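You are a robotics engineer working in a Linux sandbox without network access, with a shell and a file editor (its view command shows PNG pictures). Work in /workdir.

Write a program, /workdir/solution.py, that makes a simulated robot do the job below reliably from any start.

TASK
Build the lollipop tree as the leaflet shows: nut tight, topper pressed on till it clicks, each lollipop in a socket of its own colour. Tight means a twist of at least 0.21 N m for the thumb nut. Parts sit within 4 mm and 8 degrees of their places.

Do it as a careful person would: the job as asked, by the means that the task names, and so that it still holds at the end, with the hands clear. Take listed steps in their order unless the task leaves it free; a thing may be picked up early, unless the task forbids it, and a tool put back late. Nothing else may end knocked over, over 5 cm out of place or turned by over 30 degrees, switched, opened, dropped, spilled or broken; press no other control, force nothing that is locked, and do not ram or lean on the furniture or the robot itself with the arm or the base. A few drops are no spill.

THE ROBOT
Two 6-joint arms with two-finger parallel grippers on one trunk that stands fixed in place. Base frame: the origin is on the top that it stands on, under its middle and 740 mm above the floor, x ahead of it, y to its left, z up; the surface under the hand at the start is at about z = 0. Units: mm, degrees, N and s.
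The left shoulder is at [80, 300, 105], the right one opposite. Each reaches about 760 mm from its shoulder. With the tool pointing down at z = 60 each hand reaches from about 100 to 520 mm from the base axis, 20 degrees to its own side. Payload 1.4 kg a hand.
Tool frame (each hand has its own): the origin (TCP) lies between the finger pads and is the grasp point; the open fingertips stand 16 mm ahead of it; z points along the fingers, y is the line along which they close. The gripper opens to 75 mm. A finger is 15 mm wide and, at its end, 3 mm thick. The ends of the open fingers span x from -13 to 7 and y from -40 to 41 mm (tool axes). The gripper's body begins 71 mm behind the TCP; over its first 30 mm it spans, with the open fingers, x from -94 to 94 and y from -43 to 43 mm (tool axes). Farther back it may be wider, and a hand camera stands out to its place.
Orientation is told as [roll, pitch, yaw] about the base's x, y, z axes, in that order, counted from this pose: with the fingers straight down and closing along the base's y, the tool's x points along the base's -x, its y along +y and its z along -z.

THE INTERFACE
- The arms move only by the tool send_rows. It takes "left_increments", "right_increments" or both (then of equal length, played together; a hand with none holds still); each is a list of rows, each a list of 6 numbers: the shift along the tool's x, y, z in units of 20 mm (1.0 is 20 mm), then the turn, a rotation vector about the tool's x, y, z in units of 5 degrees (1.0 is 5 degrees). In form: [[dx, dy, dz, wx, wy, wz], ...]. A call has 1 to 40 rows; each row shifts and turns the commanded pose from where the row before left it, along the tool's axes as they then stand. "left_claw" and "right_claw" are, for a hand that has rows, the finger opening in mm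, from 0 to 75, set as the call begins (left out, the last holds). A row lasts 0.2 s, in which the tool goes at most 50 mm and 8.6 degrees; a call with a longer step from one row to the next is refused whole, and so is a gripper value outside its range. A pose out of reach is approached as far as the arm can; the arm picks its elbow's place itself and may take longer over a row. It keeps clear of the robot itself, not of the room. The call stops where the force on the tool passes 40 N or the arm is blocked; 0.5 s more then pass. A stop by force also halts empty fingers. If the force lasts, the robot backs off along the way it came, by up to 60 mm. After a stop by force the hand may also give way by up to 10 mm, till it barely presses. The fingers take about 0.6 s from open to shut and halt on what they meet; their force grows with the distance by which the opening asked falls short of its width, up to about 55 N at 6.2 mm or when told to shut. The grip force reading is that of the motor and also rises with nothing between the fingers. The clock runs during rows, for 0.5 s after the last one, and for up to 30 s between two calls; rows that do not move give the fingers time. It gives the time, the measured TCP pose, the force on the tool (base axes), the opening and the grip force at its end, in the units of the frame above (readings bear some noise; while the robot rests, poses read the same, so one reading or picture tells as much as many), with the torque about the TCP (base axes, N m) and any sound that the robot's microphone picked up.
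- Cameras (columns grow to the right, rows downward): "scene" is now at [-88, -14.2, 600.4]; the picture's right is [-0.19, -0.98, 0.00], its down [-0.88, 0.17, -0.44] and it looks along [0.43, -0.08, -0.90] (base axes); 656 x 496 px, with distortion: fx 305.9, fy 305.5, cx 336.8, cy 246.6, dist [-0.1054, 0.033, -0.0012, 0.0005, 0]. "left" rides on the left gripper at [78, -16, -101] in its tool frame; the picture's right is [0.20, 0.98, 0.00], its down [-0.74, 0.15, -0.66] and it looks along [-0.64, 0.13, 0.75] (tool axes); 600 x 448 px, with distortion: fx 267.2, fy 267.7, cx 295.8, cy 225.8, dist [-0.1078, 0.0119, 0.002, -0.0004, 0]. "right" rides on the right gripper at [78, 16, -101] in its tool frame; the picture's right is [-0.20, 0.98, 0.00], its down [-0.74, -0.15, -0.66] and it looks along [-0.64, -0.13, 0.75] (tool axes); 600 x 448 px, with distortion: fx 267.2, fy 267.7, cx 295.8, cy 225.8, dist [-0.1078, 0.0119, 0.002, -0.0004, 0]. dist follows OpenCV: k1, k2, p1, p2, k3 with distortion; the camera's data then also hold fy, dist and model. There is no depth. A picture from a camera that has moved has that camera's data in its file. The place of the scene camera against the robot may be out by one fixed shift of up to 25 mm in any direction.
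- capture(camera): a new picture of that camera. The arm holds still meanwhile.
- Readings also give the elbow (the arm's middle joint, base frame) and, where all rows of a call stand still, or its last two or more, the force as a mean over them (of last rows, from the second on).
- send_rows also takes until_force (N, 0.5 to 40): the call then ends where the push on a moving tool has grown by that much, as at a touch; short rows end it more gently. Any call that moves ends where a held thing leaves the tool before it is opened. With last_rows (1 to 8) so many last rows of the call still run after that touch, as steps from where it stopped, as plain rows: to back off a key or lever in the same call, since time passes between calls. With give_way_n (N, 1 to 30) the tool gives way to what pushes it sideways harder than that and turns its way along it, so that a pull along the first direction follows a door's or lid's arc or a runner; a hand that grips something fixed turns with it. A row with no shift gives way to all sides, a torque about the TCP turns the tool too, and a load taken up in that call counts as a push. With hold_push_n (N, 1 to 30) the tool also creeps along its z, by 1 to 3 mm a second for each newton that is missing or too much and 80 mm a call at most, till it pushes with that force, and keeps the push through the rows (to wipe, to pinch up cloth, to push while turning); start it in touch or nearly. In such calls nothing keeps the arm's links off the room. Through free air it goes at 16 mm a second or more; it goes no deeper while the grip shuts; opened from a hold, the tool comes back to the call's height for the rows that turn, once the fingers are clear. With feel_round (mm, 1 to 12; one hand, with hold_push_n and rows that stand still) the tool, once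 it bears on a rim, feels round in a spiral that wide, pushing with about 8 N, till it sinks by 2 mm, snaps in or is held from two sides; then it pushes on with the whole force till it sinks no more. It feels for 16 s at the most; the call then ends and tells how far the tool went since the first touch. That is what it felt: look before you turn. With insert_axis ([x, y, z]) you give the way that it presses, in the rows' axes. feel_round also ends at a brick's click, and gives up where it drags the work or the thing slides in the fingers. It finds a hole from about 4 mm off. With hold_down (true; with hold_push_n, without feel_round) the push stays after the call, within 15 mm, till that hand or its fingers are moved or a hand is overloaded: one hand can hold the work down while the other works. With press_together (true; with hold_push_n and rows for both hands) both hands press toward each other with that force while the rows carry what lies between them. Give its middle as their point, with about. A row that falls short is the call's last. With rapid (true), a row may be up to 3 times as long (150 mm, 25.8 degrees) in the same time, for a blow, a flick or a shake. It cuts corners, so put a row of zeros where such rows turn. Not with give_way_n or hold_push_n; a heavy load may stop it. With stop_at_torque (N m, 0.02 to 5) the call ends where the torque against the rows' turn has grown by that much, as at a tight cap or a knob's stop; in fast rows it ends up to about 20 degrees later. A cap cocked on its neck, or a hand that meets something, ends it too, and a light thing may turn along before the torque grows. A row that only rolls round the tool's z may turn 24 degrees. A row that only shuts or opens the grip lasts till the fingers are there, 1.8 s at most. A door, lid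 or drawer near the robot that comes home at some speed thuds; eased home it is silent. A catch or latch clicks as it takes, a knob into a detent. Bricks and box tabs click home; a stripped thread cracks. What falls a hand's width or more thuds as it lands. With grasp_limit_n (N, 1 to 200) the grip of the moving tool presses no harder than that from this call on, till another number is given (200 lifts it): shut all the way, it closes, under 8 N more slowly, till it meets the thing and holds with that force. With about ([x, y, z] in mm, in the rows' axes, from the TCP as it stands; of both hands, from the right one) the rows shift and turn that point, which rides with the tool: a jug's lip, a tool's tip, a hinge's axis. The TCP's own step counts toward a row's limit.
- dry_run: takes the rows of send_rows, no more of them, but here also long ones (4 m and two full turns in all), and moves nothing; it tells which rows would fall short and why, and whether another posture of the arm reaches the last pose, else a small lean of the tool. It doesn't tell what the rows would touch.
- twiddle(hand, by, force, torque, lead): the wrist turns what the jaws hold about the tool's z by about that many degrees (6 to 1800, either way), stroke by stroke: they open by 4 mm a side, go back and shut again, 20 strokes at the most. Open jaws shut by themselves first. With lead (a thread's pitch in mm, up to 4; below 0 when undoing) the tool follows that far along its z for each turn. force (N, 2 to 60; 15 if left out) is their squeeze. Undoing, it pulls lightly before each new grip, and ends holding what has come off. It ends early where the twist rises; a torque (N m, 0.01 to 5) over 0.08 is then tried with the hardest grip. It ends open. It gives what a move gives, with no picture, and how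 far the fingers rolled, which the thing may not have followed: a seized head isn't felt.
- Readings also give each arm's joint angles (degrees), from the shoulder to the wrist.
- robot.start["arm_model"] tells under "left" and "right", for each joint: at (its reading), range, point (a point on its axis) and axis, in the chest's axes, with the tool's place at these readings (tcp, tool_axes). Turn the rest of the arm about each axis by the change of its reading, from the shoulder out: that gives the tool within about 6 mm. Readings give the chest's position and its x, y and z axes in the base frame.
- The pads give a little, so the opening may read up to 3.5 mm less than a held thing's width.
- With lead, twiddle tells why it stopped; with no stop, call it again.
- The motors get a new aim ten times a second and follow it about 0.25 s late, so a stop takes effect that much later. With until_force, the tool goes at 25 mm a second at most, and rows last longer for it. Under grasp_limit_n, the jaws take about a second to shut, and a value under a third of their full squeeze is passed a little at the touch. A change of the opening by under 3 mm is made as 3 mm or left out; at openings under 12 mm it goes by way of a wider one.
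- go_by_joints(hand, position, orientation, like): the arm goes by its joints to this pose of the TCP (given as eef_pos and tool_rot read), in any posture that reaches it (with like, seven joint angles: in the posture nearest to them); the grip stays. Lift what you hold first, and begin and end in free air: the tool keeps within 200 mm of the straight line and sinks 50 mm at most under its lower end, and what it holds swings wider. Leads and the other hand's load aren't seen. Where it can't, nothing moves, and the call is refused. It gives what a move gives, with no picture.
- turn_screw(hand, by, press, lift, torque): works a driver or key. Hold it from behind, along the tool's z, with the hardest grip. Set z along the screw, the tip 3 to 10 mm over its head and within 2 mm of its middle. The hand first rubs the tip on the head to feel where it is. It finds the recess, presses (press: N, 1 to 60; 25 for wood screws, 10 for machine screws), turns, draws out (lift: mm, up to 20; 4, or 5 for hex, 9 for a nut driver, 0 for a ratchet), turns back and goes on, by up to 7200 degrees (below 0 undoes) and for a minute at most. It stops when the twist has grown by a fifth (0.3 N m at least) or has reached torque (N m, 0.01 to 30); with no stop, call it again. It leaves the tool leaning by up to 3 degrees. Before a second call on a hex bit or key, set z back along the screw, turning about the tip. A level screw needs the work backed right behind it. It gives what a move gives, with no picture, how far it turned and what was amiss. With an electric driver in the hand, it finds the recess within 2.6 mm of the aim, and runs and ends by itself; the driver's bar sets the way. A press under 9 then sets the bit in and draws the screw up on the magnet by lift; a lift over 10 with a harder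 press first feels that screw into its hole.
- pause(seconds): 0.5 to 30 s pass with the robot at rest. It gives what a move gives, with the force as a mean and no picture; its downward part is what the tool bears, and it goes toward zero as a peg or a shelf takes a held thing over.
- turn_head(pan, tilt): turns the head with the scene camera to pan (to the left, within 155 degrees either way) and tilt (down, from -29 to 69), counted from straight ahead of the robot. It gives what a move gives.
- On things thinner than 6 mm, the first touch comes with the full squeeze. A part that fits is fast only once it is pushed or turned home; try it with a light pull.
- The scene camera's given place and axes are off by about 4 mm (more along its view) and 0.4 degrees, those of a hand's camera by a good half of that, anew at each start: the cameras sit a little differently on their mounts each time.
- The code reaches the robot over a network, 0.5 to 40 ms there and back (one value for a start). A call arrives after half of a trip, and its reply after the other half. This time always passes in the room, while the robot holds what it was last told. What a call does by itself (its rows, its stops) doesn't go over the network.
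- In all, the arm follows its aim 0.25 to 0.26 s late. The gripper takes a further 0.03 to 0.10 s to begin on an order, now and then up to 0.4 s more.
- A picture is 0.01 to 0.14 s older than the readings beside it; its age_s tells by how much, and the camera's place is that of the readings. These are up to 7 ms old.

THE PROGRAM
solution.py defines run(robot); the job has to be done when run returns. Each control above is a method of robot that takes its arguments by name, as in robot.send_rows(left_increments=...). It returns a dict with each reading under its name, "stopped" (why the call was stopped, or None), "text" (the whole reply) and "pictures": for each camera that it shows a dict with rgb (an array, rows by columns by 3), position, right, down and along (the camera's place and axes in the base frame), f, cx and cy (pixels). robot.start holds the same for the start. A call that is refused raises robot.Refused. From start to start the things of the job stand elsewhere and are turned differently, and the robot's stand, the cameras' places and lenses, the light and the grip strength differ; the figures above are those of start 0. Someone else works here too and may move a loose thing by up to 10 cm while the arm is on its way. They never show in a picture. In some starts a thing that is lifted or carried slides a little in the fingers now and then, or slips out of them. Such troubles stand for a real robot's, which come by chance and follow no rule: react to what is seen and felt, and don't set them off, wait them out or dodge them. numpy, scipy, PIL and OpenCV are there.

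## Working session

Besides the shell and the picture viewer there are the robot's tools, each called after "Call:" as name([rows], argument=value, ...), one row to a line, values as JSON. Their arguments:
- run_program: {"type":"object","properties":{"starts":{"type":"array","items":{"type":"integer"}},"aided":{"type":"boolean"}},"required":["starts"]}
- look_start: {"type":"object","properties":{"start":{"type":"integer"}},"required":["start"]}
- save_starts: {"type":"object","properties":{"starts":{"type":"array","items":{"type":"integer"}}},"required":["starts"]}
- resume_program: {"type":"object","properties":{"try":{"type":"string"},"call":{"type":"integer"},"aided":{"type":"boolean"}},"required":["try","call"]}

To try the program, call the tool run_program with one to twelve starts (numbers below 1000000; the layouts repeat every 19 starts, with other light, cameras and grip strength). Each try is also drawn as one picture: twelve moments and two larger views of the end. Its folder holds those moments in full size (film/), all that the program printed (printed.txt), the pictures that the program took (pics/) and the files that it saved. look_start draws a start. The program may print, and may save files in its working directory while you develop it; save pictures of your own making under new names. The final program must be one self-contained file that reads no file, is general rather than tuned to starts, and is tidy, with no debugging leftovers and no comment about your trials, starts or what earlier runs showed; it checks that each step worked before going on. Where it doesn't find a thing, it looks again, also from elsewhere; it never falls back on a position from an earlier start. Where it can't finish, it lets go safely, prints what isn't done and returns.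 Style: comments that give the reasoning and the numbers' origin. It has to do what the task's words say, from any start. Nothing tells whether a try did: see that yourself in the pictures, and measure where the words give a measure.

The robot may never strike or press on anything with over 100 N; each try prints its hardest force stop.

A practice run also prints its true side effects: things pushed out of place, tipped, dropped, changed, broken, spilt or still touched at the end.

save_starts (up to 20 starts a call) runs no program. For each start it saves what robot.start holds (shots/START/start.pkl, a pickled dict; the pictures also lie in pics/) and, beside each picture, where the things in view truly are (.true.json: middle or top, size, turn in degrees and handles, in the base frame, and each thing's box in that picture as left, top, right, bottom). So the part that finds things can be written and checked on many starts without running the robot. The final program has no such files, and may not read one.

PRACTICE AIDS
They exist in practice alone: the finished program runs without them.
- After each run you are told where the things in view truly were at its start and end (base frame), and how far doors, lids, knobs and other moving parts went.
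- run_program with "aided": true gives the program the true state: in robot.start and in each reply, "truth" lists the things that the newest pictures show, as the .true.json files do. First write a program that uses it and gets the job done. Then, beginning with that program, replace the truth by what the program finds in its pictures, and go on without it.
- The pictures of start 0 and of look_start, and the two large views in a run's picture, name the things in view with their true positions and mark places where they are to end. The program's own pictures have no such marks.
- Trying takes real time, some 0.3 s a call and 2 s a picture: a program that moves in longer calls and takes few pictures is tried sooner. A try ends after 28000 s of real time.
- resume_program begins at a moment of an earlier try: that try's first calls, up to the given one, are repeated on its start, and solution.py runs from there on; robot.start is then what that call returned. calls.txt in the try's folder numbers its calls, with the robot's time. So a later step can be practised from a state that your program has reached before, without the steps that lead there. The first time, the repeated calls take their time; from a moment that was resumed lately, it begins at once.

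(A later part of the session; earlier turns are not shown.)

```bash
cd /workdir; cat src/00_head.py src/10_geometry.py src/20_shapes.py
```

```text
"""Builds the lollipop tree."""

from itertools import combinations, product

import cv2
import numpy as np
from scipy import ndimage
from scipy.sparse import csr_matrix
from scipy.spatial.transform import Rotation

cv2.setNumThreads(1)


# ----------------------------------------------------------------------------------------------
# Geometry
# ----------------------------------------------------------------------------------------------

X, Y, Z = np.eye(3)
RNG = np.random.default_rng(0)


def unit(v):
    v = np.asarray(v, float)
    return v / np.maximum(np.linalg.norm(v, axis=-1, keepdims=True), 1e-12)


def norm(v):
    return np.linalg.norm(v, axis=-1)


def angle(a, b):
    return np.degrees(np.arccos(np.clip(np.sum(unit(a) * unit(b), -1), -1, 1)))


def heading(degrees):
    """Level unit vectors at these angles from the base's x."""
    a = np.radians(degrees)
    return np.stack([np.cos(a), np.sin(a), np.zeros_like(a)], -1)


def bearing(v):
    return np.degrees(np.arctan2(v[..., 1], v[..., 0]))


def square_to(axis):
    """Two unit vectors that make a right-handed frame with this axis."""
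    u = unit(np.cross(Y if abs(axis[1]) < 0.9 else Z, axis))
    return u, np.cross(axis, u)


def turn(axis, degrees):
    """Poses (4 x 4) that turn about axis 0, 1 or 2; an array of angles gives an array of poses."""
    a = np.radians(np.asarray(degrees, float))
    i, j = (axis + 1) % 3, (axis + 2) % 3
    T = np.zeros(a.shape + (4, 4))
    T[..., axis, axis] = T[..., 3, 3] = 1
    T[..., i, i] = T[..., j, j] = np.cos(a)
    T[..., j, i] = np.sin(a)
    T[..., i, j] = -T[..., j, i]
    return T


def shift(p):
    p = np.asarray(p, float)
    T = np.broadcast_to(np.eye(4), p.shape[:-1] + (4, 4)).copy()
    T[..., :3, 3] = p
    return T


def frame(origin, z, x_like):
    """Poses with this origin and z, whose x lies as near to x_like as it can."""
    z = unit(z)
    y = unit(np.cross(z, x_like))
    origin, y, z = np.broadcast_arrays(np.asarray(origin, float), y, z)
    T = shift(origin)
    T[..., :3, :3] = np.stack([np.cross(y, z), y, z], -1)
    return T


def inverse(T):
    out = T.copy()
    out[..., :3, :3] = np.swapaxes(T[..., :3, :3], -1, -2)
    out[..., :3, 3] = -np.einsum("...ji,...j->...i", T[..., :3, :3], T[..., :3, 3])
    return out


def carry(T, points):
    """Points (n x 3) given in the frames T, in the frame that T is given in."""
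    return np.asarray(points, float) @ np.swapaxes(T[..., :3, :3], -1, -2) + T[..., None, :3, 3]


def pose_of(step):
    """A shift (mm) and a rotation vector (degrees) as a pose."""
    T = shift(step[:3])
    T[:3, :3] = Rotation.from_rotvec(step[3:], degrees=True).as_matrix()
    return T


def mounted_about(T, step):
    """A pose shifted along the base's axes and turned about them, through its own origin."""
    return shift(T[:3, 3]) @ pose_of(step) @ shift(-T[:3, 3]) @ T


def step_of(T):
    return np.r_[T[:3, 3], Rotation.from_matrix(T[:3, :3]).as_rotvec(degrees=True)]


def between(A, B, mm=10.0, degrees=4.0):
    """Poses on the straight way from A (left out) to B, no farther apart than told."""
    step = step_of(inverse(A) @ B)
    n = max(1, int(np.ceil(max(norm(step[:3]) / mm, norm(step[3:]) / degrees))))
    return np.array([A @ pose_of(step * (i + 1) / n) for i in range(n)])


def least_squares(residuals, x, steps=8):
    """Gauss-Newton with numerical slopes; gives the solution and its covariance."""
    x = np.array(x, float)
    for _ in range(steps):
        r = residuals(x)
        J = np.stack([(residuals(x + d) - r) / 1e-3 for d in np.eye(len(x)) * 1e-3], 1)
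        covariance = np.linalg.inv(J.T @ J + 1e-9 * np.eye(len(x)))
        change = covariance @ (J.T @ r)
        x -= change
        if np.abs(change).max() < 3e-3:
            break
    return x, covariance


# ----------------------------------------------------------------------------------------------
# Kinematics
# ----------------------------------------------------------------------------------------------

# The six joints in right-handed angles: base yaw, shoulder, elbow, wrist pitch, wrist swing, roll.
# Axes, offsets and ranges are those of robot.start["arm_model"]; side is +1 left, -1 right.
JOINT_AXES = (2, 1, 1, 1, 0, 2)
LINKS = ((20, 0, 105), (0, 0, 264), (-60, 0, 245), (0, 0, 74.1), (0, 0, 0), (44, 0, 166.3))
JOINT_LOW = np.array([-148.0, -88, 15, -88, -88, -118])  # with the elbow at 14 the arm is straight
JOINT_HIGH = np.array([148.0, 118, 175, 88, 88, 118])
TOOL_DOWN = np.diag([-1.0, 1, -1, 1])

# Weight (N) at the middle of each link from the upper arm on, as usual for an arm of this size.
# Under it the gears bend (degrees per N m) and take up their play (degrees) unseen by the motors;
# both were fitted to hand camera pictures over the whole workspace.
LINK_WEIGHTS = (0, 14, 10, 4.4, 3.9, 6.9)
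GEAR_BEND = np.array([0, 0.04, 0.08, 0.18, 0.2, 0])
GEAR_PLAY = np.array([0, 0, 0, 0.13, 0.13, 0.08])
YAW_PLAY = 0.1


def arm_foot(side):
    return np.array([60.0, 300 * side, 0])


def chain(q, side):
    """The frames of the six joints and of the tool, for any array of joint angles."""
    q = np.asarray(q, float)
    T, frames = shift(arm_foot(side)), []
    for k, (axis, link) in enumerate(zip(JOINT_AXES, LINKS)):
        T = T @ turn(axis, q[..., k])
        frames.append(T)
        T = T @ shift(link)
    return frames + [T]


def forward(q, side):
    return chain(q, side)[-1]


def backward(T, side):
    """Joint angles (elbow up) for any array of tool poses; where the arm is too short, it is stretched toward them."""
    wrist = (T @ shift(-np.array(LINKS[5])))[..., :3, 3] - arm_foot(side)
    yaw = bearing(wrist)
    M = turn(2, -yaw) @ T
    lean = np.degrees(np.arctan2(M[..., 0, 2], M[..., 2, 2])) % 360
    swing = -np.degrees(np.arcsin(np.clip(M[..., 1, 2], -1, 1)))
    roll = bearing((turn(0, -swing) @ turn(1, -lean) @ M)[..., :3, 0])
    out = norm(wrist[..., :2]) - LINKS[0][0] - LINKS[3][2] * np.sin(np.radians(lean))
    up = wrist[..., 2] - LINKS[0][2] - LINKS[3][2] * np.cos(np.radians(lean))
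    upper, fore = LINKS[1][2], norm(LINKS[2])
    bend = np.arccos(np.clip((out**2 + up**2 - upper**2 - fore**2) / (2 * upper * fore), -1, 1))
    shoulder = np.degrees(np.arctan2(out, up) - np.arctan2(fore * np.sin(bend), upper + fore * np.cos(bend)))
    elbow = np.degrees(bend + np.arctan2(-LINKS[2][0], LINKS[2][2]))
    return np.stack([yaw, shoulder, elbow, lean - shoulder - elbow, swing, roll], -1)


def sag(q, side):
    """How far the links hang off the motors' angles under their own weight."""
    frames = chain(q, side)
    places = [F[..., :3, 3] for F in frames]
    middles = [(a + b) / 2 for a, b in zip(places[:5], places[1:6])]
    middles.append((frames[5] @ shift([5, 0, 80]))[..., :3, 3])
    torque = np.stack([
        sum(np.sum(np.cross(middles[k] - places[j], -Z) * frames[j][..., :3, axis], -1) * LINK_WEIGHTS[k]
            for k in range(j, 6)) for j, axis in enumerate(JOINT_AXES)], -1) / 1000
    return GEAR_BEND * torque + GEAR_PLAY * np.tanh(torque / 0.03)


def read_pose(reply, name):
    """The tool's pose as the motors tell it."""
    roll, pitch, yaw = reply[name + "_tool_rot"]
    return shift(reply[name + "_eef_pos"]) @ turn(2, yaw) @ turn(1, pitch) @ turn(0, roll) @ TOOL_DOWN


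# ----------------------------------------------------------------------------------------------
# Shapes, for keeping clear of things and for knowing them in pictures
# ----------------------------------------------------------------------------------------------

class Solid:
    """A box with rounded upright edges (radius) and a rounded skin (skin), given by its middle.

    That one form covers blocks, rods and balls, and with a radius that grows by flare toward its
    top, cones. corners are points whose hull is the shape.
    """

    def __init__(self, pose, half, radius, skin, colour, corners=None, flare=0.0):
        self.pose, self.half, self.radius, self.skin = pose, np.array(half, float), radius, skin
        self.colour, self.corners, self.flare = colour, corners, flare
        self.extent = self.half + skin + (radius + abs(flare)) * (X + Y)

    def distance(self, points):
        """From points in the thing's frame; below zero inside."""
        local = (points - self.pose[:3, 3]) @ self.pose[:3, :3]
        x, y, z = np.moveaxis(np.abs(local) - self.half, -1, 0)
        out = np.hypot(np.maximum(x, 0), np.maximum(y, 0)) + np.minimum(np.maximum(x, y), 0) - self.radius
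        if self.flare:
            out = out - self.flare * np.clip(local[..., 2] / self.half[2], -1, 1)
        return np.hypot(np.maximum(out, 0), np.maximum(z, 0)) + np.minimum(np.maximum(out, z), 0) - self.skin


def ring(radius, z, n=48):
    return heading(np.arange(n) * 360 / n) * radius + Z * z


def ball(middle, radius, colour=None):
    return Solid(shift(middle), (0, 0, 0), 0, radius, colour)


def rod(a, b, radius, colour=None, radius_b=None):
    """A cylinder from a to b, or with radius_b a cone."""
    a, b = np.array(a, float), np.array(b, float)
    radius_b, half = radius_b or radius, norm(b - a) / 2
    pose = frame((a + b) / 2, b - a, square_to(unit(b - a))[0])
    corners = carry(pose, np.r_[ring(radius, -half), ring(radius_b, half)])
    return Solid(pose, (0, 0, half), (radius + radius_b) / 2, 0, colour, corners, (radius_b - radius) / 2)


def block(pose, size, colour=None):
    half = np.array(size) / 2
    return Solid(pose, half, 0, 0, colour, carry(pose, half * list(product((-1, 1), repeat=3))))


class Thing:
    """Solids that move together. kind says what it is; pose is None while its place isn't known."""

    def __init__(self, kind, solids, pose=None, colour=None, name=None):
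        self.kind, self.solids, self.pose, self.colour, self.name = kind, solids, pose, colour, name or kind

    @property
    def place(self):
        return self.pose[:3, 3]

    @property
    def axis(self):
        return self.pose[:3, 2]

    def at(self, pose):
        return Thing(self.kind, self.solids, pose, self.colour, self.name)

    def distance(self, points):
        local = (points - self.place) @ self.pose[:3, :3]
        return np.min([solid.distance(local) for solid in self.solids], 0)

    def bounds(self):
        poses = self.pose @ np.array([solid.pose for solid in self.solids])
        reach = np.einsum("nij,nj->ni", np.abs(poses[:, :3, :3]), [solid.extent for solid in self.solids])
        return (poses[:, :3, 3] - reach).min(0), (poses[:, :3, 3] + reach).max(0)


class Obstacles:
    """Things to keep clear of."""

    FAR = 25.0  # gaps wider than this aren't told apart

    def __init__(self, things):
        self.things = [(thing, *thing.bounds()) for thing in things]

    def gap(self, middles, radii):
        """The least gap to any thing, for each of n sets of balls (n x m x 3)."""
        least = np.full(len(middles), self.FAR)
        if not len(middles):
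            return least
        reach = np.broadcast_to(radii, middles.shape[:2])
        low = (middles - reach[..., None]).min(0) - self.FAR
        high = (middles + reach[..., None]).max(0) + self.FAR
        for thing, a, b in self.things:
            columns = np.flatnonzero(((low < b) & (high > a)).all(1))
            if len(columns):
                p, r = middles[:, columns], reach[:, columns]
                near = np.nonzero(np.maximum(a - p, p - b).max(-1) < r + self.FAR)
                np.minimum.at(least, near[0], thing.distance(p[near]) - r[near])
        return least

    def hide(self, eyes, point):
        """For each eye, whether something stands between it and the point."""
        way = np.r_[np.arange(0.01, 0.4, 0.015), np.arange(0.4, 0.95, 0.04)]
        return self.gap(point + (eyes - point)[:, None] * way[:, None], 0.0) < 2


# The hand in its tool frame, traced from pictures of it. A finger is a wedge: at each z it reaches
# from the x given here to x = 6.5, with this thickness.
FINGER = ((15.5, -5, 2.5), (8, -9.5, 4.5), (0, -15, 6), (-9, -21, 8), (-20, -31, 11), (-33, -42, 16),
          (-48, -66, 21), (-62, -94, 24))
FINGERTIP = 15.5 * Z
TIP_CORNERS = FINGERTIP + [-5 * X, 6.5 * X]


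def hand_balls(opening, side):
    """Balls (x, y, z, radius) that cover the hand, the camera first."""
    balls = [(76, -16 * side, -100, 17)] + [(x, -0.15 * x * side, -110, 10) for x in (0, 25, 50)]  # camera, bracket
    for z, x, thick in FINGER:
        r = thick / 2
        row = np.linspace(x + r, 6.5 - r, 2 + int((6.5 - x) / max(7, 1.4 * thick)))
        balls += [(x, s * (opening / 2 + r), min(z, 15.5 - r), r) for x in row for s in (-1, 1)]
    balls += [(x, y, -82, 14) for x in np.linspace(-82, -6, 6) for y in (-29, 29)]  # the body's sides
    balls += [(x, 0, -82, 14) for x in (-57, -32, -6)]
    balls += [(-87, y, z, 10) for y in np.linspace(-34, 34, 6) for z in (-68, -83)]  # its back
    balls += [(-44, 0, z, 31) for z in (-112, -140, -170)]  # motors
    return np.array(balls, float)


# Balls on the links, by the joint frame that they ride in: upper arm and elbow, forearm, wrist and its motor.
LINK_BALLS = ((1, [(0, 0, 150, 48), (0, 0, 205, 50), (0, 0, 264, 56)]),
              (2, [(-60, 0, z, 42) for z in (25, 80, 135, 190, 245)]),
              (3, [(0, 0, 30, 42), (0, 0, 74, 42), (-60, 0, 74, 41)]))


def arm_balls(q, side, hand):
    """Middles (n x m x 3) and radii of the balls on the links and of these balls on the tool."""
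    frames = chain(q, side)
    groups = [(frames[k], np.array(balls, float)) for k, balls in LINK_BALLS] + [(frames[6], hand)]
    return (np.concatenate([carry(F, balls[:, :3]) for F, balls in groups], -2),
            np.concatenate([balls[:, 3] for _, balls in groups]))


def trunk(feet, pad):
    """The mast with the head, and each arm's plate and first joint.

    The controller keeps the hands about 12 mm off their hulls; pad allows for that.
    """
    mast = [rod(0 * Z, 50 * Z, 53 + pad / 2), rod(50 * Z, 90 * Z, 38 + pad / 2), rod(50 * Z, 560 * Z, 22 + pad),
            ball((-40, 0, 590), 100)]
    pedestal = [block(np.eye(4), np.array([74, length, 2 * height]) + 2 * pad) for length, height in ((202, 10), (140, 35))]
    pedestal.append(rod(0 * Z, 140 * Z, 58 + pad))
    return [Thing("trunk", mast, np.eye(4))] + [Thing("trunk", pedestal, shift(foot)) for foot in feet]
```

```bash
cd /workdir; cat src/30_arm.py
```

```text
# ----------------------------------------------------------------------------------------------
# Moving an arm
# ----------------------------------------------------------------------------------------------

class Trouble(Exception):
    """A step can't go on as it is."""


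class NoWay(Trouble):
    """An arm is shut in, or its goal is."""


class Barred(Trouble):
    """The controller stopped a hand short of the robot's own body; nothing was touched."""


# About how far the hand goes (mm) for one degree of each joint.
LEVERS = np.array([8.0, 8, 7, 4.5, 3.5, 2.2])
# N m for each radian by which a joint is kept from its aim, as its readings show when it presses.
STIFFNESS = np.array([80.0, 80, 80, 10, 10, 10])


def spare(q, caution=1.0):
    """Degrees left before the nearest joint limit; -99 where there is no such posture.

    The elbow and the swing stay further from their ends, and the wrist 90 mm off the base's axis:
    near those, two joints do the same, and the controller might pick another posture than the one meant.
    """
    left = np.minimum(q - JOINT_LOW, JOINT_HIGH - q) - caution * np.array([0, 0, 11, 0, 10, 0])
    out = chain(q * [0, 1, 1, 1, 1, 1], 1)[4][..., 0, 3] - arm_foot(1)[0]
    return np.where(out > 90, left.min(-1), -99.0)


BARRED = "the controller keeps the arm from going there"


class Arm:
    """One arm. Poses are true ones; joint angles q are those that the motors read."""

    def __init__(self, robot, name):
        self.robot, self.name, self.side = robot, name, 1 if name == "left" else -1
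        self.forget()
        self.partner = None  # the other arm
        self.yaw_way = 0.0
        self.girth = 0.0  # added to the links' radii once they have touched something
        self.load, self.width = None, 0.0  # the thing held, posed in the tool frame, and its width between the pads
        self.way_back = None  # while the hand is in a tight place: the pose and opening with which it came in
        self.q = backward(read_pose(robot.start, name), self.side)
        self.note(robot.start)
        self.aim = self.read

    def correct(self, errors):
        """Takes the truth less what is given: for the joints, the camera's pose, the foot's place and lean."""
        self.zeros, self.mount = errors[:6], errors[6:12]
        self.stand = shift(arm_foot(self.side)) @ pose_of(np.r_[errors[12:], 0]) @ shift(-arm_foot(self.side))
        self.foot = arm_foot(self.side) + errors[12:15] * [1, 1, 0]

    def forget(self):
        self.correct(np.zeros(17))
        self.doubt = 0.07  # error per mm of reach: 4 degrees, until the errors are known

    def note(self, reply):
        self.reply, self.read = reply, read_pose(reply, self.name)
        q = backward(self.read, self.side)
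        if abs(q[0] - self.q[0]) > 0.2:
            self.yaw_way = np.sign(q[0] - self.q[0])
        self.q, self.opening = q, reply[self.name + "_opening"]
        self.force, self.torque = (np.array(reply[self.name + key]) for key in ("_wrist_force", "_wrist_torque"))

    def hang(self, q):
        """What sag and the base joint's play add to the read angles."""
        return sag(q, self.side) - [YAW_PLAY * self.yaw_way, 0, 0, 0, 0, 0]

    def tool(self, q):
        return self.stand @ forward(q + self.zeros + self.hang(q), self.side)

    @property
    def pose(self):
        return self.tool(self.q)

    @property
    def held(self):
        """The held thing, posed in the base frame."""
        return self.load.at(self.pose @ self.load.pose)

    def joints(self, poses):
        q = backward(inverse(self.stand) @ poses, self.side) - self.zeros
        return q - self.hang(q)

    def balls(self, q, hand):
        middles, radii = arm_balls(q + self.zeros + self.hang(q), self.side, hand)
        radii[:-len(hand)] += self.girth
        return carry(self.stand, middles), radii + self.doubt * norm(middles - self.foot)

    def links(self):
        """The arm up to its wrist, as a thing that hides others."""
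        middles, radii = arm_balls(self.q, self.side, np.zeros((0, 4)))
        return Thing("links", [rod(self.foot, self.foot + 190 * Z, 45), *map(ball, middles, 0.9 * radii)], np.eye(4))

    def as_seen(self):
        middles, radii = self.balls(self.q, hand_balls(self.opening, self.side))
        return Thing("arm", list(map(ball, middles, radii)), np.eye(4), name=self.name)

    def as_thing(self, q=None):
        """The arm in a few balls, with room to spare."""
        middles, radii = self.balls(self.q if q is None else q, hand_balls(self.opening, self.side))
        kept = []
        for middle, radius in zip(middles, np.maximum(radii, 25)):
            if all(norm(middle - other) > 25 for other, _ in kept):
                kept.append((middle, radius + 22))  # the controller halts an arm that far from the other
        return Thing("arm", [ball(*one) for one in kept], np.eye(4))

    def play(self, aims, claw=None):
        """Sends the commanded pose through these aims; tells why it was stopped, if it was."""
        for first in range(0, len(aims), 40):
            part = np.array(aims[first:first + 40])
            steps = inverse(np.concatenate([self.aim[None], part[:-1]])) @ part
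            call = {self.name + "_increments": [(step_of(s) / [20, 20, 20, 5, 5, 5]).tolist() for s in steps]}
            if claw is not None:
                call[self.name + "_claw"] = float(np.clip(claw, 0, 75))
            try:
                self.note(self.robot.send_rows(**call))
            except self.robot.Refused as refusal:
                raise Trouble(f"a move was refused: {refusal}")
            stopped = self.reply["stopped"] or (BARRED if "out of reach" in self.reply["text"] else None)
            self.aim = self.read if stopped else part[-1]
            if self.reply["stopped"]:  # the robot then sets both commanded poses to the measured ones
                self.partner.note(self.reply)
                self.partner.aim = self.partner.read
            # The pads give 3.5 mm at the most.
            if self.load and (self.opening < max(1, self.width - 6) or "left the tool" in (stopped or "")):
                lost, self.load = self.load, None
                raise Trouble(f"the {lost.name} slipped out of the fingers")
            if "leant" in self.reply["text"]:  # no force is read for a link, so nothing stops it but this
                self.girth = min(self.girth + 6, 12)
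                stopped = stopped or "the arm leant on something"
            if stopped:
                return stopped
        return None

    def claw(self, opening):
        return self.play([self.aim] * 2, opening)

    def sweep(self, stations, speed=1.0):
        """Goes through these joint angles, easing in and out at each so that no corner is cut."""
        aims, a = [], backward(self.aim, self.side)
        for b in stations:
            way = forward(a + (b - a) * np.linspace(0, 1, 101)[:, None], self.side)
            turned = np.degrees(norm(Rotation.from_matrix((inverse(way[:-1]) @ way[1:])[:, :3, :3]).as_rotvec()))
            # Full speed is 40 mm or 7.5 degrees a row, safely under the limits of 50 and 8.6.
            rows = np.r_[0, np.cumsum(np.maximum(norm(np.diff(way[:, :3, 3], axis=0)) / 40, turned / 7.5) + 1e-6)]
            n = int(np.ceil(rows[-1] / speed)) + 3
            pace = np.minimum(1, np.minimum(np.arange(n) + 1, n - np.arange(n)) / 4)
            share = np.interp(np.cumsum(pace) / pace.sum() * rows[-1], rows, np.linspace(0, 1, 101))
            aims += list(forward(a + (b - a) * share[:, None], self.side))
            a = b
        stopped = self.play(aims + aims[-1:])
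        if norm((self.aim - self.read)[:3, 3]) > 10:  # in free air the tool rests within 5 mm of its aim
            self.aim = self.read
        return stopped

    def line(self, pose, mm=12.0, keep_lag=False):
        """Goes straight to a pose. With keep_lag the aim stays as far ahead of the tool as it is."""
        q = self.joints(pose)
        goal = forward(q, self.side) @ (inverse(self.read) @ self.aim if keep_lag else np.eye(4))
        aims = between(self.aim, goal, mm, mm / 3)
        if spare(np.concatenate([[q], backward(aims, self.side)]), 0.1).min() < -2:
            raise Trouble("a straight move leaves the arm's reach")
        stopped = self.play([*aims, goal])
        if stopped is BARRED and norm(self.pose[:3, 3] - pose[:3, 3]) > 4:
            raise Barred(BARRED)
        return None if stopped is BARRED else stopped

    def follow(self, poses):
        """Goes through poses that lie a row apart, as far as the joints' ranges allow."""
        aims = forward(np.clip(self.joints(np.array([*poses, poses[-1]])), JOINT_LOW, JOINT_HIGH), self.side)
        return self.play([*between(self.aim, aims[0], 6, 3), *aims[1:]])

    @property
    def presses(self):
        """Whether the hand presses on something. In free air the joints' friction reads as 6 N at the most."""
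        return norm(self.force) > 8

    def settle(self, pose, point=(0, 0, 0), within=0.6):
        """Takes up the joints' lag, till this point of the tool reads as where the pose puts it.

        That lag then stays in the commanded pose, so that moves from here start without it.
        Tells whether the hand got there without meeting something.
        """
        for tries_left in range(4, -1, -1):
            off = norm(carry(pose, [point]) - carry(self.pose, [point]))[0]
            there = off < within and norm(step_of(inverse(pose) @ self.pose)[3:]) < 1
            if there or not tries_left or self.presses or self.line(pose, 4, True):
                break
        if off > 2.5 and self.presses:
            return False
        self.aim = self.read
        return True

    def back_out(self):
        """Takes the hand straight back out of a tight place, opening it first if it holds nothing."""
        if self.way_back:
            (pose, opening), self.way_back = self.way_back, None
            if not self.load and self.opening < opening - 2:
                self.line(self.pose)  # it stops pressing, so that it doesn't jump as the fingers open
                self.claw(opening)
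            self.line(pose, 8 if self.load else 12)

    def lead(self, q, force, points):
        """By how much each joint's aim has to lead to press with a force (N, base axes) at points.

        The wrist is far softer than the arm, so an aim straight beyond the work would push askew.
        """
        torques = [np.sum(np.cross(points - F[..., :3, 3], force) * F[..., :3, axis], -1)
                   for F, axis in zip(chain(q, self.side), JOINT_AXES)]
        return np.degrees(np.stack(torques, -1) / 1000 / STIFFNESS)

    def press(self, rest, force, point):
        """Presses with a force at a point of the tool, over what it does with the aim rest."""
        q = backward(rest, self.side) + self.lead(self.q, force, carry(self.read, [point])[0])
        aim = forward(np.clip(q, JOINT_LOW, JOINT_HIGH), self.side)
        return self.play([*between(self.aim, aim, 8, 2), aim, aim])


class Space:
    """Where an arm, with this opening and this load, is clear of the table and of these things."""

    TABLE_BONUS = 3.0  # the table's height is known better than any thing's place

    def __init__(self, arm, things, opening=None, load=None):
        self.arm, self.obstacles = arm, Obstacles(things)
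        self.hand = hand_balls(arm.opening if opening is None else opening, arm.side)
        if load is not None:
            self.hand = np.r_[self.hand, load_balls(load)]
        self.barred = []  # postures that the controller wouldn't go through

    def gap(self, q):
        if not len(q):
            return np.zeros(0)
        middles, radii = self.arm.balls(q, self.hand)
        table = (middles[..., 2] - radii).min(1) + self.TABLE_BONUS
        # The controller keeps the camera well off the own upper arm, and lets the fingers come nearer.
        hand = slice(-len(self.hand), None, 4)
        own = norm(middles[:, hand, None] - middles[:, None, :3]) - radii[..., hand, None] - radii[..., None, :3]
        own = np.minimum(own.min((1, 2)) + 15, own[:, 0].min(1) - 26)
        return np.min([self.obstacles.gap(middles, radii), table, own], 0)

    def way_gap(self, ways, wanted=True):
        """The least gap along each way (any array of lists of poses); -99 where the arm can't follow it.

        Near a joint's limit, less of the gap is counted: there the tool can't be steered freely.
        """
        q = self.arm.joints(ways)
        left = spare(q).min(-1)
        gap, good = np.full(left.shape, -99.0), (left > 1.5) & wanted
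        for step in np.moveaxis(q, -2, 0):
            gap[good] = np.minimum(np.where(gap[good] > -99, gap[good], 3 * left[good]), self.gap(step[good]))
            good = good & (gap > -3)
        return gap

    def route(self, goal):
        """Stations from the present posture to the goal: straight, or by two random trees.

        It keeps 14 mm off all things, which covers the arm's lag; where that finds no way, 6.
        """
        ends = np.array([np.clip(self.arm.q, JOINT_LOW, JOINT_HIGH), goal])
        end_gaps, end_spare = self.gap(ends), min(2.0, spare(ends).min() - 0.1)

        def free(a, b, margin):
            q = a + (b - a) * np.linspace(0, 1, 2 + int(norm((b - a) * LEVERS) / 12))[:, None]
            # The ends may lie close to things; the margin grows from what they have.
            wanted = (end_gaps - 1 + 0.08 * norm((q[:, None] - ends) * LEVERS)).min(1)
            for place in self.barred:
                if norm((q - place) * LEVERS).min() < min(160, 0.8 * norm((ends - place) * LEVERS).min()):
                    return False
            return (spare(q) >= end_spare).all() and (self.gap(q) >= np.minimum(margin, wanted)).all()

        if free(*ends, 14):
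            return [goal]
        trees = [[[ends[0]]], [[ends[1]]]]
        for attempt, margin in enumerate([14] * 1200 + [6] * 1200):
            own, other = trees[attempt % 2], trees[1 - attempt % 2]
            toward = own[RNG.integers(len(own))][-1] + RNG.normal(size=6) / LEVERS * RNG.choice([40, 100, 220])
            toward[1] -= RNG.uniform(0, 15)  # a raised shoulder is clear of most things
            branch = min(own, key=lambda path: norm((path[-1] - toward) * LEVERS))
            if not free(branch[-1], toward, margin):
                continue
            own.append(branch + [toward])
            nearest = min(other, key=lambda path: norm((path[-1] - toward) * LEVERS))
            if free(toward, nearest[-1], margin):
                path = (own[-1] + nearest[::-1])[::1 if own is trees[0] else -1]
                stations, i = [], 0
                while i < len(path) - 1:
                    i = next(j for j in range(len(path) - 1, i, -1) if j == i + 1 or free(path[i], path[j], margin))
                    stations.append(path[i])
                return stations
        raise NoWay("no clear way for the arm")

    def go(self, goal):
        """Takes the arm to a posture. Where the controller bars the way, it goes back and round that place."""
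        start, speed = self.arm.q, 0.6 if self.arm.load else 1.0  # the slower pace keeps a load from creeping
        for _ in range(3):
            stopped = self.arm.sweep(self.route(goal), speed)
            if stopped is not BARRED or norm((self.arm.q - goal) * LEVERS) < 40:
                break
            place = self.arm.q
            self.arm.sweep(self.route(start), speed)
            self.barred.append(place)
        if stopped:
            raise Trouble(stopped if stopped is BARRED else "the arm met something on its way")


def load_balls(load):
    """Balls (in the tool frame) that cover a held thing."""
    balls = []
    for solid in load.solids:
        length, r = solid.half[2], solid.extent[0]
        if solid.skin:
            local = [(0, 0, 0, r)]
        elif r < 8:
            local = [(0, 0, z, r) for z in np.linspace(r - length, length - r, 2 + int(length / 4))]
        else:
            local = [(*p, 2) for z in np.linspace(2 - length, length - 2, 1 + int(length / 4))
                     for p in ring(r - 2, z, 6 + int(r / 2))] + [(0, 0, 2 - length, 2)]
        local = np.array(local, float)
        balls.append(np.c_[carry(load.pose @ solid.pose, local[:, :3]), local[:, 3]])
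    return np.concatenate(balls)
```

```bash
cd /workdir; cat src/70_workplace.py src/75_planning.py
```

```text
# ----------------------------------------------------------------------------------------------
# The workplace
# ----------------------------------------------------------------------------------------------

TABLE_HALF = np.array([417, 620])
PARKED = np.array([0, -25, 75, 65, 0, 0.0])  # folded back, with the hand half a metre up


def kit():
    """The loose parts that the leaflet lists."""
    colours = ("red", "yellow") * 4 + ("green", "purple", "orange") * 2
    return [tier("large tier"), tier("small tier"), sleeve("short sleeve"), sleeve("long sleeve"), nut(), topper(),
            *map(lollipop, colours)]


def slab(height):
    return Thing("slab", [block(np.eye(4), (4000, 4000, 2 * height))], np.eye(4))


class Workplace:
    """What is known of the table and of all that is on it."""

    def __init__(self, robot):
        self.arms = [Arm(robot, name) for name in ("left", "right")]
        self.arms[0].partner, self.arms[1].partner = self.arms[::-1]
        self.head = Head(robot, self.arms)
        self.room, self.things = [], []  # what can't move; what lies loose
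        self.tree = []  # the base and the parts that are on it

    def known(self, without=()):
        return [thing for thing in self.room + self.things + self.tree if thing not in without]

    def hands(self):
        """The arms and their loads, as things that hide others."""
        return [arm.as_seen() for arm in self.arms] + [arm.held for arm in self.arms if arm.load]

    def space(self, arm, more=()):
        """An arm's room as things stand, with its load and the other arm."""
        return Space(arm, [*self.known(), *more, arm.partner.as_thing()], load=arm.load)

    def travel(self, arm, q):
        """Takes an arm to a posture, over the height of any lying thing that may have been moved."""
        if spare(q, 0.1) < -2:
            raise Trouble("a place is out of the arm's reach")
        arm.way_back = None
        ends = arm.balls(np.array([arm.q, q]), Space(arm, [], load=arm.load).hand)
        lowest = (ends[0][..., 2] - ends[1]).min()
        self.space(arm, [slab(min(35, lowest - 2))] if lowest > 5 else []).go(q)

    def park(self, but=None):
        """Folds the arms back. One that shuts the other in goes first."""
        for arm in self.arms:
            if arm is not but and np.abs(arm.q - PARKED).max() > 5:
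                try:
                    self.travel(arm, PARKED)
                except NoWay:
                    self.travel(arm.partner, PARKED)
                    self.travel(arm, PARKED)

    def on_table(self, points, margin=0):
        """Whether points lie on the table, and not under or behind the leaflet."""
        inside = (np.abs(carry(inverse(self.table), points)[..., :2]) < TABLE_HALF - margin).all(-1)
        for thing in self.things:
            if thing.kind == "leaflet":
                local = carry(inverse(thing.pose), points)
                inside &= (local[..., 0] < -8 - margin) | (np.abs(local[..., 1]) > thing.solids[0].half[1] + margin)
        return inside

    def find_furniture(self, views, margin):
        """The table with the walls at its far and left edges, the base and the leaflet."""
        self.things, self.tree = [], [find_large(base(), views, [], norm(GRID - 300 * X) < 400)]
        if not self.tree[0]:
            raise Trouble("the base isn't in sight")
        # The base stands near the table's middle; that tells this table from its neighbour.
        _, self.table = best_place(from_above(views, ["wood"], 0)[0], TABLE_HALF, yaws=range(-4, 5), rim=40,
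                                   allowed=norm(GRID - self.tree[0].place) < 50)
        walls = [block(shift((TABLE_HALF[0] + 500 - margin, 0, 0)), (1000, 4000, 4000)),
                 block(shift((0, TABLE_HALF[1] + 500 - margin, 0)), (4000, 1000, 4000)),
                 block(shift((0, -TABLE_HALF[1] - 650 + margin, 0)), (4000, 1000, 700))]  # the next table's things
        self.room = trunk([arm.foot for arm in self.arms], 12) + [Thing("wall", [wall], self.table) for wall in walls]
        found = find_large(leaflet(), views, self.room, self.on_table(GRID) & (GRID[..., 0] > self.tree[0].place[0] + 80))
        if not found:
            raise Trouble("the leaflet isn't in sight")
        self.things.append(found)

    def missing(self):
        """The parts of the kit whose place isn't known."""
        parts = kit()
        for thing in self.things + self.tree + [arm.load for arm in self.arms if arm.load]:
            parts = [part for part in parts if part is not next((p for p in parts if p.name == thing.name), None)]
        return parts

    def find_parts(self, views, allowed=True):
        """Adds those of the missing things that these views show."""
        allowed = allowed & self.on_table(GRID)
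        racks = [thing for thing in map(rack, (192, 144)) if all(thing.name != other.name for other in self.things)]
        for thing in [part for part in self.missing() if "tier" in part.kind]:
            found = find_large(thing, views, self.known(), allowed)
            self.things += [turn_by_hole(found, nearest_views(views, found.place, 4))] if found else []
        # Either rack may pass for the other, so the better match goes first.
        for thing in sorted(racks, key=lambda thing: -spot_large(thing, views, self.known(), allowed)[0]):
            found = find_large(thing, views, self.known(), allowed)
            self.things += [found] if found else []
        small = [part for part in self.missing() if "tier" not in part.kind]
        for _, thing in find_small(small, views, self.known(), allowed) if small else []:
            if any(part.name == thing.name for part in self.missing()):
                self.things.append(thing)

    def overview(self, arm, most, more):
        """Hand camera views of an arm's side of the table, from postures that differ in every joint."""
        views, cells = [snap(arm)], GRID[::10, ::10] + 10 * Z
        cells = cells[self.on_table(cells) & (cells[..., 0] > 0)]
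        q = RNG.uniform([-110, -30, 40, 30, -45, -110], [110, 60, 130, 82, 45, 110], (12000, 6))
        cameras = arm.tool(q) @ views[0].mount
        good = np.flatnonzero((spare(q) > 5) & (cameras[:, 2, 2] < -0.65) & (cameras[:, 2, 3] < 400))
        good = good[self.space(arm, more).gap(q[good]) > 15][:700]
        q, cameras = q[good], cameras[good]
        local = carry(inverse(cameras), cells)
        # A cell counts where it is in the picture, near enough and seen from more than 36 degrees up.
        shown = (sample(views[0].free, views[0].lens.pixels(local), False) * np.clip((650 - norm(local)) / 250, 0, 1)
                 * (norm(local) < 1.7 * cameras[:, 2, 3:]))
        own_side, count, chosen = 1 / (1 + np.exp(-arm.side * cells[:, 1] / 80)), np.zeros(len(cells)), []
        while len(chosen) < min(most, len(q)):
            gain = shown @ (own_side * (0.6**count + 0.02)) + 1e-6
            if chosen:
                gain *= np.minimum(1, norm((q[:, None] - q[chosen]) / [75, 45, 45, 38, 45, 105]).min(1))
            chosen.append(gain.argmax())
            count += shown[chosen[-1]]
        while chosen:
            k = chosen.pop(np.argmin(norm(q[chosen] - arm.q)))
            try:
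                self.space(arm, more).go(q[k])
                views.append(snap(arm))
            except Trouble:
                continue
        self.space(arm, more).go(PARKED)
        return views

    def viewpoints(self, arm, points, distances, elevations, more=()):
        """Postures in which an arm's camera has all these points in its picture, with the camera's place at each."""
        n, view = 50000, arm.last_view
        up = np.radians(RNG.uniform(*elevations, n))[:, None]
        ahead = heading(RNG.uniform(0, 360, n)) * np.cos(up) - Z * np.sin(up)
        eyes = np.mean(points, 0) - ahead * RNG.uniform(*distances, (n, 1))
        cameras = frame(eyes, ahead + RNG.normal(size=(n, 3)) * 0.3, RNG.normal(size=(n, 3)))
        q = arm.joints(cameras @ inverse(view.mount))
        free = cv2.erode(unhidden(view.lens, view.mount, arm.opening, 3), np.ones((41, 41)), borderValue=0)
        good = (spare(q) > 4) & sample(free, view.lens.pixels(carry(inverse(cameras), points)), False).all(1)
        q, eyes = q[good][:500], eyes[good][:500]
        clear = self.space(arm, [slab(35), *more]).gap(q) > 14
        return q[clear], eyes[clear]

    def look_at(self, point, n, distances=(150, 220), elevations=(35, 85), arms=None):
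        """Up to n close views of a point from each arm that can get them, from different sides."""
        views, tried = [], []
        for arm in arms or self.arms:
            self.park(but=arm)
            q, eyes = self.viewpoints(arm, [point], distances, elevations)
            for _ in range(min(n, len(q))):
                apart = np.min([angle(eyes - point, eye - point) for eye in tried] + [np.full(len(q), 50)], 0)
                best = (apart - norm((q - arm.q) * LEVERS) / 60).argmax()
                tried.append(eyes[best])
                try:
                    self.travel(arm, q[best])
                    views.append(snap(arm))
                except Trouble:
                    continue
        return views

    def survey(self):
        """Looks over the table, calibrates the arms and cameras by what they see, and finds all things."""
        self.head.mount = np.zeros(6)
        for arm in self.arms:
            arm.forget()
        views = [self.head.look(pan) for pan in (40, -40, 0)]
        # The head's camera may be out by 25 mm. Till the things are known, the arms keep above a
        # lollipop that stands in its rack, and wide of the post and the leaflet.
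        self.find_furniture(views, 25)
        unknown = [slab(100), Thing("post", [rod(0 * Z, 160 * Z, 50)], self.tree[0].pose),
                   Thing("leaflet", [block(turn(1, 22) @ shift((80, 0, 160)), (210, 490, 330))], self.things[0].pose)]
        for arm in self.arms:
            views += self.overview(arm, 12, unknown)
        self.calibration = Calibration(self.arms, self.head, views)
        self.calibration.by_spots()
        for reaches in ((8, 5, 3, 2), (3, 1.5)):
            self.find_furniture(views, 5)
            self.find_parts(views)
            miss = self.calibration.by_things([t for t in self.tree + self.things if t.kind not in ("leaflet", "rack")], reaches)
        if miss > 1:
            raise Trouble("the cameras' pictures don't agree with one another")

    def gone(self, thing, views):
        """Whether these views have a clear sight of a thing's place, and it isn't there."""
        views = [view for view in nearest_views(views, middle_of(thing), 4) if view.scale(thing.place) > 0.45]
        fit = refit(thing, views, self.known([thing]), (4, 2))
        return fit.count.sum() >= 25 and max(belief(thing, fit), fit.quality * ("tier" not in thing.kind)) < 0.2

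    def update(self, views):
        """Takes things that have gone off the map, and enters those that the views show."""
        if views:
            gone = [thing for thing in self.things if thing.kind != "leaflet" and self.gone(thing, views)]
            self.things = [thing for thing in self.things if thing not in gone]
            self.find_parts(views, np.any([view.sees(GRID) for view in views], 0))
            # No search goes after a rack, so the arms keep clear of its old place till they know a new one.
            self.things += [t for t in gone if t.kind == "rack" and all(t.name != other.name for other in self.things)]

    def search(self, near=None):
        """Looks for the missing things: round a point, then on the tree, then over the whole table."""
        if near is not None:
            views = []
            for arm in sorted(self.arms, key=lambda arm: norm(arm.foot - near)):
                views += self.look_at(near, 3, (240, 330), (50, 85), [arm]) if len(views) < 3 else []
            self.update(views)
        if self.missing() and len(self.tree) > 2:  # it may have fallen onto a tier
            self.update(self.look_at(self.tree[0].place + 90 * Z, 3, (220, 290), (30, 70)))
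        if self.missing():
            self.park()
            views = [self.head.look(pan) for pan in (40, -40, 0)]
            for arm in self.arms:
                views += self.overview(arm, 7, [slab(100)])
            self.update(views)


# ----------------------------------------------------------------------------------------------
# Choosing how to hold a thing
# ----------------------------------------------------------------------------------------------

TURNS = turn(2, np.arange(0, 360, 10.0))
FLIP = turn(0, 180)
LEAST_GAP = 1.5  # the hand's balls are that much too large in places
HOVER = 62  # from this height a thing is looked at, and to this it is lifted: it clears a rack's hole
LIFTS = np.array([0, 18, 40, HOVER])
TILTS = (-30, -20, -12, 12, 20, 26, 32)  # upright, the hand's body would be over the hole, in the post's way
BODY, STICK = 0, -1  # the solids by which a thing may be taken


def hold(thing, slant):
    """A thing's pose in the tool frame, with its axis slanting by this angle from the fingers to the camera."""
    if thing.kind in STALKED:  # a lollipop's head lies 13 mm over the table, and the tips stay 3.5 mm over it
        return shift((-2.5, 0, 6 if thing.kind == "lollipop" else 3)) @ turn(1, slant)
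    # The tips reach 13 mm down a sleeve, and to 2.5 mm over the table or the tier's disc.
    floor = max(HEIGHTS[thing.kind] - 13, 6 if "tier" in thing.kind else 2.5)
    tilt = np.radians(180 - slant)
    return shift((-1, 0, 10)) @ turn(1, slant) @ shift(-(floor + 5.5 * np.cos(tilt) + 4 * abs(np.sin(tilt))) * Z)


def holds(thing):
    """The holds in which a thing can be fitted, and what each costs (as mm of gap).

    A stick has to point to the camera's side, to be seen, and the nearer it lies to the fingers'
    line, the less of its tip's place is lost when the ball turns in the pads. The steepest holds
    on a ring serve for one that has fallen over.
    """
    if thing.kind in STALKED:
        slants = np.array([48, 53, 58, 64, 71])
        return np.array([hold(thing, slant) for slant in slants]), np.abs(slants - 54) / 6
    tilts = np.array(TILTS + (-52, -42, 42, 52) * (thing.kind in RINGS))
    return np.array([hold(thing, 180 - tilt) for tilt in tilts]), np.abs(tilts) / 12 + 5 * (np.abs(tilts) > 40)


def stances(thing):
    """The thing's pose, with a round one's x turned downward; a ring also end for end."""
    if "tier" in thing.kind:
        return thing.pose[None]
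    pose = frame(thing.place, thing.axis, X if abs(thing.axis[2]) > 0.9 else -Z)
    return np.array([pose, end_for_end(thing.at(pose))] if thing.kind in RINGS else [pose])


def end_for_end(thing):
    return thing.pose @ shift(HEIGHTS[thing.kind] * Z) @ FLIP


def handles(thing):
    return (BODY, STICK) if thing.kind == "lollipop" else (BODY,)


def racked(thing):
    return thing.kind == "lollipop" and thing.axis[2] < -0.85


def wedged_in(thing, others):
    """The rack in whose wood a lollipop's stick is wedged, or None. A free stick is within 3 mm of a hole's middle."""
    for other in others if thing.kind == "lollipop" and thing.axis[2] < -0.5 else ():
        if other.kind == "rack" and other.distance(end_of(thing)) < -1:
            entry = thing.place + thing.axis * (RACK_TOP - thing.place[2]) / thing.axis[2]
            from_end = carry(inverse(other.pose), [entry])[0] + other.solids[0].half[0] * X
            return other if norm(from_end[:2] % RACK_CELL - RACK_CELL / 2) > 7.5 else None
    return None


OVER_BALL = shift(80 * Z)  # from a rack's top to above the lollipop that stands in it


def prying_ways(thing, rack):
    """For each grasp on a wedged stick, the poses of a hand that rolls over its tips on the rack.

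    The ball lies just beside the fingers' edge, like a nail's head on the claw. The stick tips only
    along the grain, so the roll goes that way, toward the rack's middle. At 72 degrees its end is out.
    """
    def to_rack(poses):
        return RACK_TOP - carry(poses, TIP_CORNERS)[..., 2].min(-1, keepdims=True)

    held = shift(20 * X) @ turn(1, [-28, -31, -34, -37])
    grasps = (stances(thing)[0] @ TURNS @ inverse(held)[:, None]).reshape(-1, 4, 4)
    grasps = grasps @ shift(to_rack(grasps) / np.minimum(grasps[:, 2, 2:3], -0.3) * Z)
    along = rack.pose[:3, 0] * np.sign((rack.place - thing.place) @ rack.pose[:3, 0])
    hinges = frame(carry(grasps, TIP_CORNERS)[:, 0], Z, along)
    rolls = turn(1, np.linspace(0, 72 + np.degrees(np.arcsin(thing.axis @ along)), 15))
    ways = hinges[:, None] @ rolls @ (inverse(hinges) @ grasps)[:, None]
    return shift(to_rack(ways) * Z) @ ways


def approaches(grasps, out):
    """For any array of grasp poses, the poses by which the hand comes to each and leaves it."""
    return shift(LIFTS[:, None] * out[..., None, :]) @ grasps[..., None, :, :]


def rest_of(thing, part):
    """What the fingers have to miss on the thing that they take by this part."""
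    solids = thing.solids[:STICK] if part == STICK else thing.solids[1 if thing.kind in STALKED else 2:]
    return [Thing("rest", solids, thing.pose)] if solids else []


def fitting_grasps(thing, poses):
    """For any array of a thing's poses, the tool's in each hold and at each turn about its axis."""
    return poses[..., None, None, :, :] @ TURNS @ inverse(holds(thing)[0])[:, None]


def any_grasps(thing, part):
    """All the ways to take a thing that will do for laying it down elsewhere."""
    pose = stances(thing)[0]
    if part == STICK:  # the tips reach 4 mm past it
        held = np.array([shift((-1, 0, 11.5)) @ turn(1, slant) @ shift(-along * Z)
                         for slant in (-130, -110, -90, -70, -50, 50, 70, 90, 110, 130) for along in (33, 44, 55, 66)])
        return (pose @ TURNS @ inverse(held)[:, None]).reshape(-1, 4, 4)
    grasps = [fitting_grasps(thing, pose)]
    if racked(thing):
        grasps.append(pose @ TURNS @ inverse(np.array([hold(thing, slant) for slant in (-70, -50, -25, 0, 25)]))[:, None])
    elif thing.kind in STALKED:  # a ball is the same from all sides; a finger that leans sideways can't reach as deep
        held = np.array([shift((0, 0, 3.5 * (roll != 0))) @ hold(thing, 180 - tilt) @ turn(0, roll)
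                         for tilt in range(-60, 46, 15) for roll in (-24, -12, 0, 12, 24)])
        grasps.append(shift(thing.place) @ turn(2, bearing(thing.axis)) @ TURNS @ inverse(held)[:, None])
    return np.concatenate(grasps).reshape(-1, 4, 4)


def askew(thing, grasps, part):
    """What grasps cost whose pads don't bear squarely on the band round a lying ball."""
    if thing.kind not in STALKED or racked(thing):
        return 0
    return 20 * np.abs(grasps[..., 2, 1]) + 6 * np.abs(grasps[..., :3, 1] @ thing.axis) + 7 * (part == STICK)


class Goal:
    """Where a thing belongs: its pose on a part of the tree, and from what height over that it begins.

    A part on the post may be let go a little early, to slide the rest, where the post's top would
    meet the hand. mark is the solid on the same part by which a stalk's end is lined up.
    """

    def __init__(self, thing, parent, pose, start, slides=(0,), mark=None):
        self.thing, self.parent, self.pose, self.start, self.slides, self.mark = thing, parent, pose, start, slides, mark

    @property
    def seat(self):
        return self.parent.pose @ self.pose

    @property
    def out(self):
        return self.seat[:3, 2] * (-1 if self.thing.kind in STALKED else 1)

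    def at(self, height):
        return shift(np.asarray(height, float)[..., None] * self.out) @ self.seat

    def height_of(self, thing):
        return (thing.place - self.seat[:3, 3]) @ self.out

    def rate(self, space, held, turns=TURNS):
        """For each hold and each turn about the thing's axis, a score (-99 if it won't do) and the slide."""
        scores, slides = np.full((len(held), len(turns)), -99.0), np.zeros((len(held), len(turns)))
        for slide in self.slides:
            heights = np.linspace(slide, self.start + 8, 2 + int((self.start + 8 - slide) / 22))
            gaps = space.way_gap(self.at(heights) @ (turns @ inverse(held)[:, None])[:, :, None], scores < 0)
            score = np.where(gaps > LEAST_GAP, np.minimum(gaps, 12) + (40 - slide) / 5, -99)
            slides[score > scores], scores = slide, np.maximum(score, scores)
        return scores, slides
```

```bash
cd /workdir; ls runs | grep 059; ls runs/059_start19 runs/059_start19/film; for s in 19 95 114; do echo == $s; tail -22 runs/059_start$s/log.txt | cut -c1-220; done
```

```text
059_start114
059_start19
059_start38
059_start57
059_start76
059_start95
runs/059_start19:
calls.txt
ck_61_survey.pkl
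film
film.png
log.pkl
log.txt
pics
printed.txt
solution.py

runs/059_start19/film:
00_0s.png
01_9s.png
02_19s.png
03_31s.png
04_57s.png
05_71s.png
06_99s.png
07_140s.png
08_165s.png
09_186s.png
10_220s.png
11_222s.png
== 19
61 rack [313.3 295.8   0.2] 5.08 [[34.4 25.6 84.2]]
61 pry plan ('left', np.int64(120))
64 seen yellow lollipop 0.97 [-0.4  0.3  0.4]
72 shut 2.9
73 bear None [-1.4  3.1 -1.1] 3.7 [3.8 3.1 9.3] 2.6
74 bear stopped in row 5 (le [-5.5 -0.6  2.9] 6.9 [-1.5  0.1  1.4] 2.6
75 bear None [-3.5  3.  -1.6] 12.14 [ 0.3  0.6 14. ] 2.2
76 bear None [-1.5  1.  -1.1] 17.17 [ 2.1  0.9 10.3] 3.3
77 bear None [-1.4 -4.   1.9] 21.71 [ 2.2 10.5 19.7] 2.2
78 bear None [-3.   0.2 -0.8] 25.54 [-0.7  1.5 26.2] 2.4
79 bear None [-7.9 -3.2 -1.4] 28.62 [-0.1  3.8 26.2] 2.2
80 bear None [-6.3 -1.3 -1.4] 33.3 [-0.7  3.  15.5] 2.2
81 bear None [-6.1 -6.2 -1.6] 37.72 [-1.1 -0.8 20.1] 2.0
82 bear None [-7.3 -7.  -2. ] 42.2 [  0.3 -11.   13.7] 2.0
83 bear None [-8.  -9.6 -2. ] 45.8 [-2.3 11.5 16.5] 2.0
84 bear None [-6.8 -8.2 -2.7] 50.63 [-3.6  0.4 16.5] 1.5
85 bear None [-7.  -8.8 -2.5] 55.21 [-3.5 -0.7 16.5] 1.5
86 bear None [-7.2 -8.9 -2. ] 59.57 [-4.8 -1.4 15.7] 1.5
87 bear None [-7.2 -9.  -2. ] 59.67 [-4.2 -0.6 15.5] 1.5
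89 rack 0.73 [10.9 -8.7 -0.2] 15.76 1.5 (array([324., 327.,  81.]), 106.0, 78)
97 laid [201.2  64.8  13.1] 15
105 end [('144 mm rack', array([324.2, 287.1,   0. ]), 16), ('yellow lollipop', array([503.2, 258.4,  13.1]), -71), ('yellow lollipop', array([447. , -65.2,  13.1]), -95), ('yellow lollipop', array([ 299.2, -501.2,   13.
== 95
61 rack [311.9 298.2   0. ] 5.29 [[34.5 26.3 84.9]]
61 pry plan ('left', np.int64(120))
64 seen yellow lollipop 0.85 [ 0.5 -1.1 -1. ]
70 shut 2.9
71 bear None [-2.   0.9 -1.4] 3.27 [ 1.9  0.9 10.8] 2.6
72 bear None [-3.6  1.1 -1.3] 7.1 [ 2.1 -1.2 12.4] 2.6
73 bear None [-4.   1.  -1.4] 11.33 [ 2.   0.8 13.1] 2.3
74 bear stopped in row 4 (le [-8.5 -1.4  2.9] 14.79 [-0.3  0.   0.1] 2.6
75 bear None [ 6.9  4.9 -1. ] 24.14 [ 0.2 -3.1 14. ] 2.2
76 bear stopped in row 4 (le [-5.9 -4.7  5.7] 24.68 [ 2.9 -4.4 -0.4] 2.0
77 bear None [-6.7  3.1 -1.7] 29.08 [-0.7 -1.7 26.5] 2.1
78 bear None [-7.3 -1.1 -1.6] 33.37 [ 3.3 -2.1 14.1] 2.1
79 bear None [-9.  -5.6 -1.6] 37.17 [ 3.  -4.4 17.2] 2.2
80 bear None [-6.9 -5.9 -2. ] 42.21 [  4.4 -12.3   8.1] 2.1
81 bear None [-6.8 -5.6 -2.1] 46.79 [ 0.3  1.1 15.4] 2.0
82 bear None [-5.8 -6.5 -2.5] 51.33 [-1.7 -2.2 15.2] 1.7
83 bear None [-5.9 -6.4 -1.9] 56.14 [-3.4 -3.3 15.6] 1.7
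84 bear None [-4.7 -7.6 -1.5] 60.2 [-5.1 -0.2 16.5] 1.7
85 bear None [-4.7 -7.5 -1.5] 60.25 [-3.8 -1.2 16.9] 1.7
87 rack 0.74 [15.2 -7.8  0.1] 16.16 1.7 (array([326., 328.,  78.]), 107.0, 80)
95 laid [ 225.1 -244.4   13.1] 15
103 end [('144 mm rack', array([327.1, 290.4,   0.2]), 16), ('yellow lollipop', array([ 301.3, -500.1,   13.2]), -12), ('yellow lollipop', array([501.9, 261.4,  13.1]), -70), ('yellow lollipop', array([447.1, -63.1,  13.
== 114
61 rack [311.8 298.8   0. ] 5.3 [[34.4 25.8 84.1]]
61 pry plan ('left', np.int64(120))
64 seen yellow lollipop 0.88 [ 0.  -1.6  0. ]
70 shut 2.9
71 bear None [-1.7  1.5 -1.4] 3.5 [ 5.   4.4 13.5] 2.9
72 bear None [-5.3  0.7 -1.4] 6.65 [ 2.6  5.7 14.9] 2.6
73 bear stopped in row 5 (le [-6.1 -1.2  2.6] 11.23 [-0.6 -0.2 -0.9] 2.6
74 bear None [-6.   2.3 -1.8] 16.24 [-0.5  1.5 15.5] 2.6
75 bear stopped in row 4 (le [-8.3 -4.   4.8] 20.35 [ 1.2 -8.3 -3.5] 2.6
76 bear None [-2.4  1.4 -2. ] 25.89 [-2.6  2.6 15. ] 2.6
77 bear None [-5.  -0.2 -1.8] 29.7 [ 2.6  2.8 14.4] 2.2
78 bear None [-6.6 -1.5 -1.8] 33.53 [ 0.9 -6.   7.8] 2.2
79 bear None [-8.1 -6.  -1.9] 38.08 [ 0.1 -1.3 18.7] 2.2
80 bear None [-7.4 -7.1 -2.2] 42.55 [ 1.5 -5.4 15.3] 1.9
81 bear None [-6.8 -8.7 -2.4] 46.98 [ 3.  -5.7  9.7] 1.9
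82 bear None [ -8.7 -10.3  -2.7] 50.66 [ 3.5 -3.3  9.7] 1.9
83 bear None [ -7.5 -10.2  -2.5] 55.87 [-3.1 -3.2 14.7] 1.6
84 bear None [ -7.3 -10.2  -1.8] 60.3 [-4.2 -1.3 16.2] 1.6
85 bear None [ -7.2 -10.2  -1.8] 60.1 [-3.7 -0.4 14.5] 1.6
87 rack 0.77 [ 13.2 -12.   -0.5] 18.82 1.6 (array([326., 325.,  78.]), 107.0, 80)
98 laid [ 226.1 -243.9   13.1] 15
106 end [('144 mm rack', array([325. , 286.7,  -0.4]), 19), ('yellow lollipop', array([ 301.9, -499.3,   13.1]), -12), ('yellow lollipop', array([501.6, 262.1,  13.1]), -71), ('yellow lollipop', array([447.2, -62.6,  13.
```

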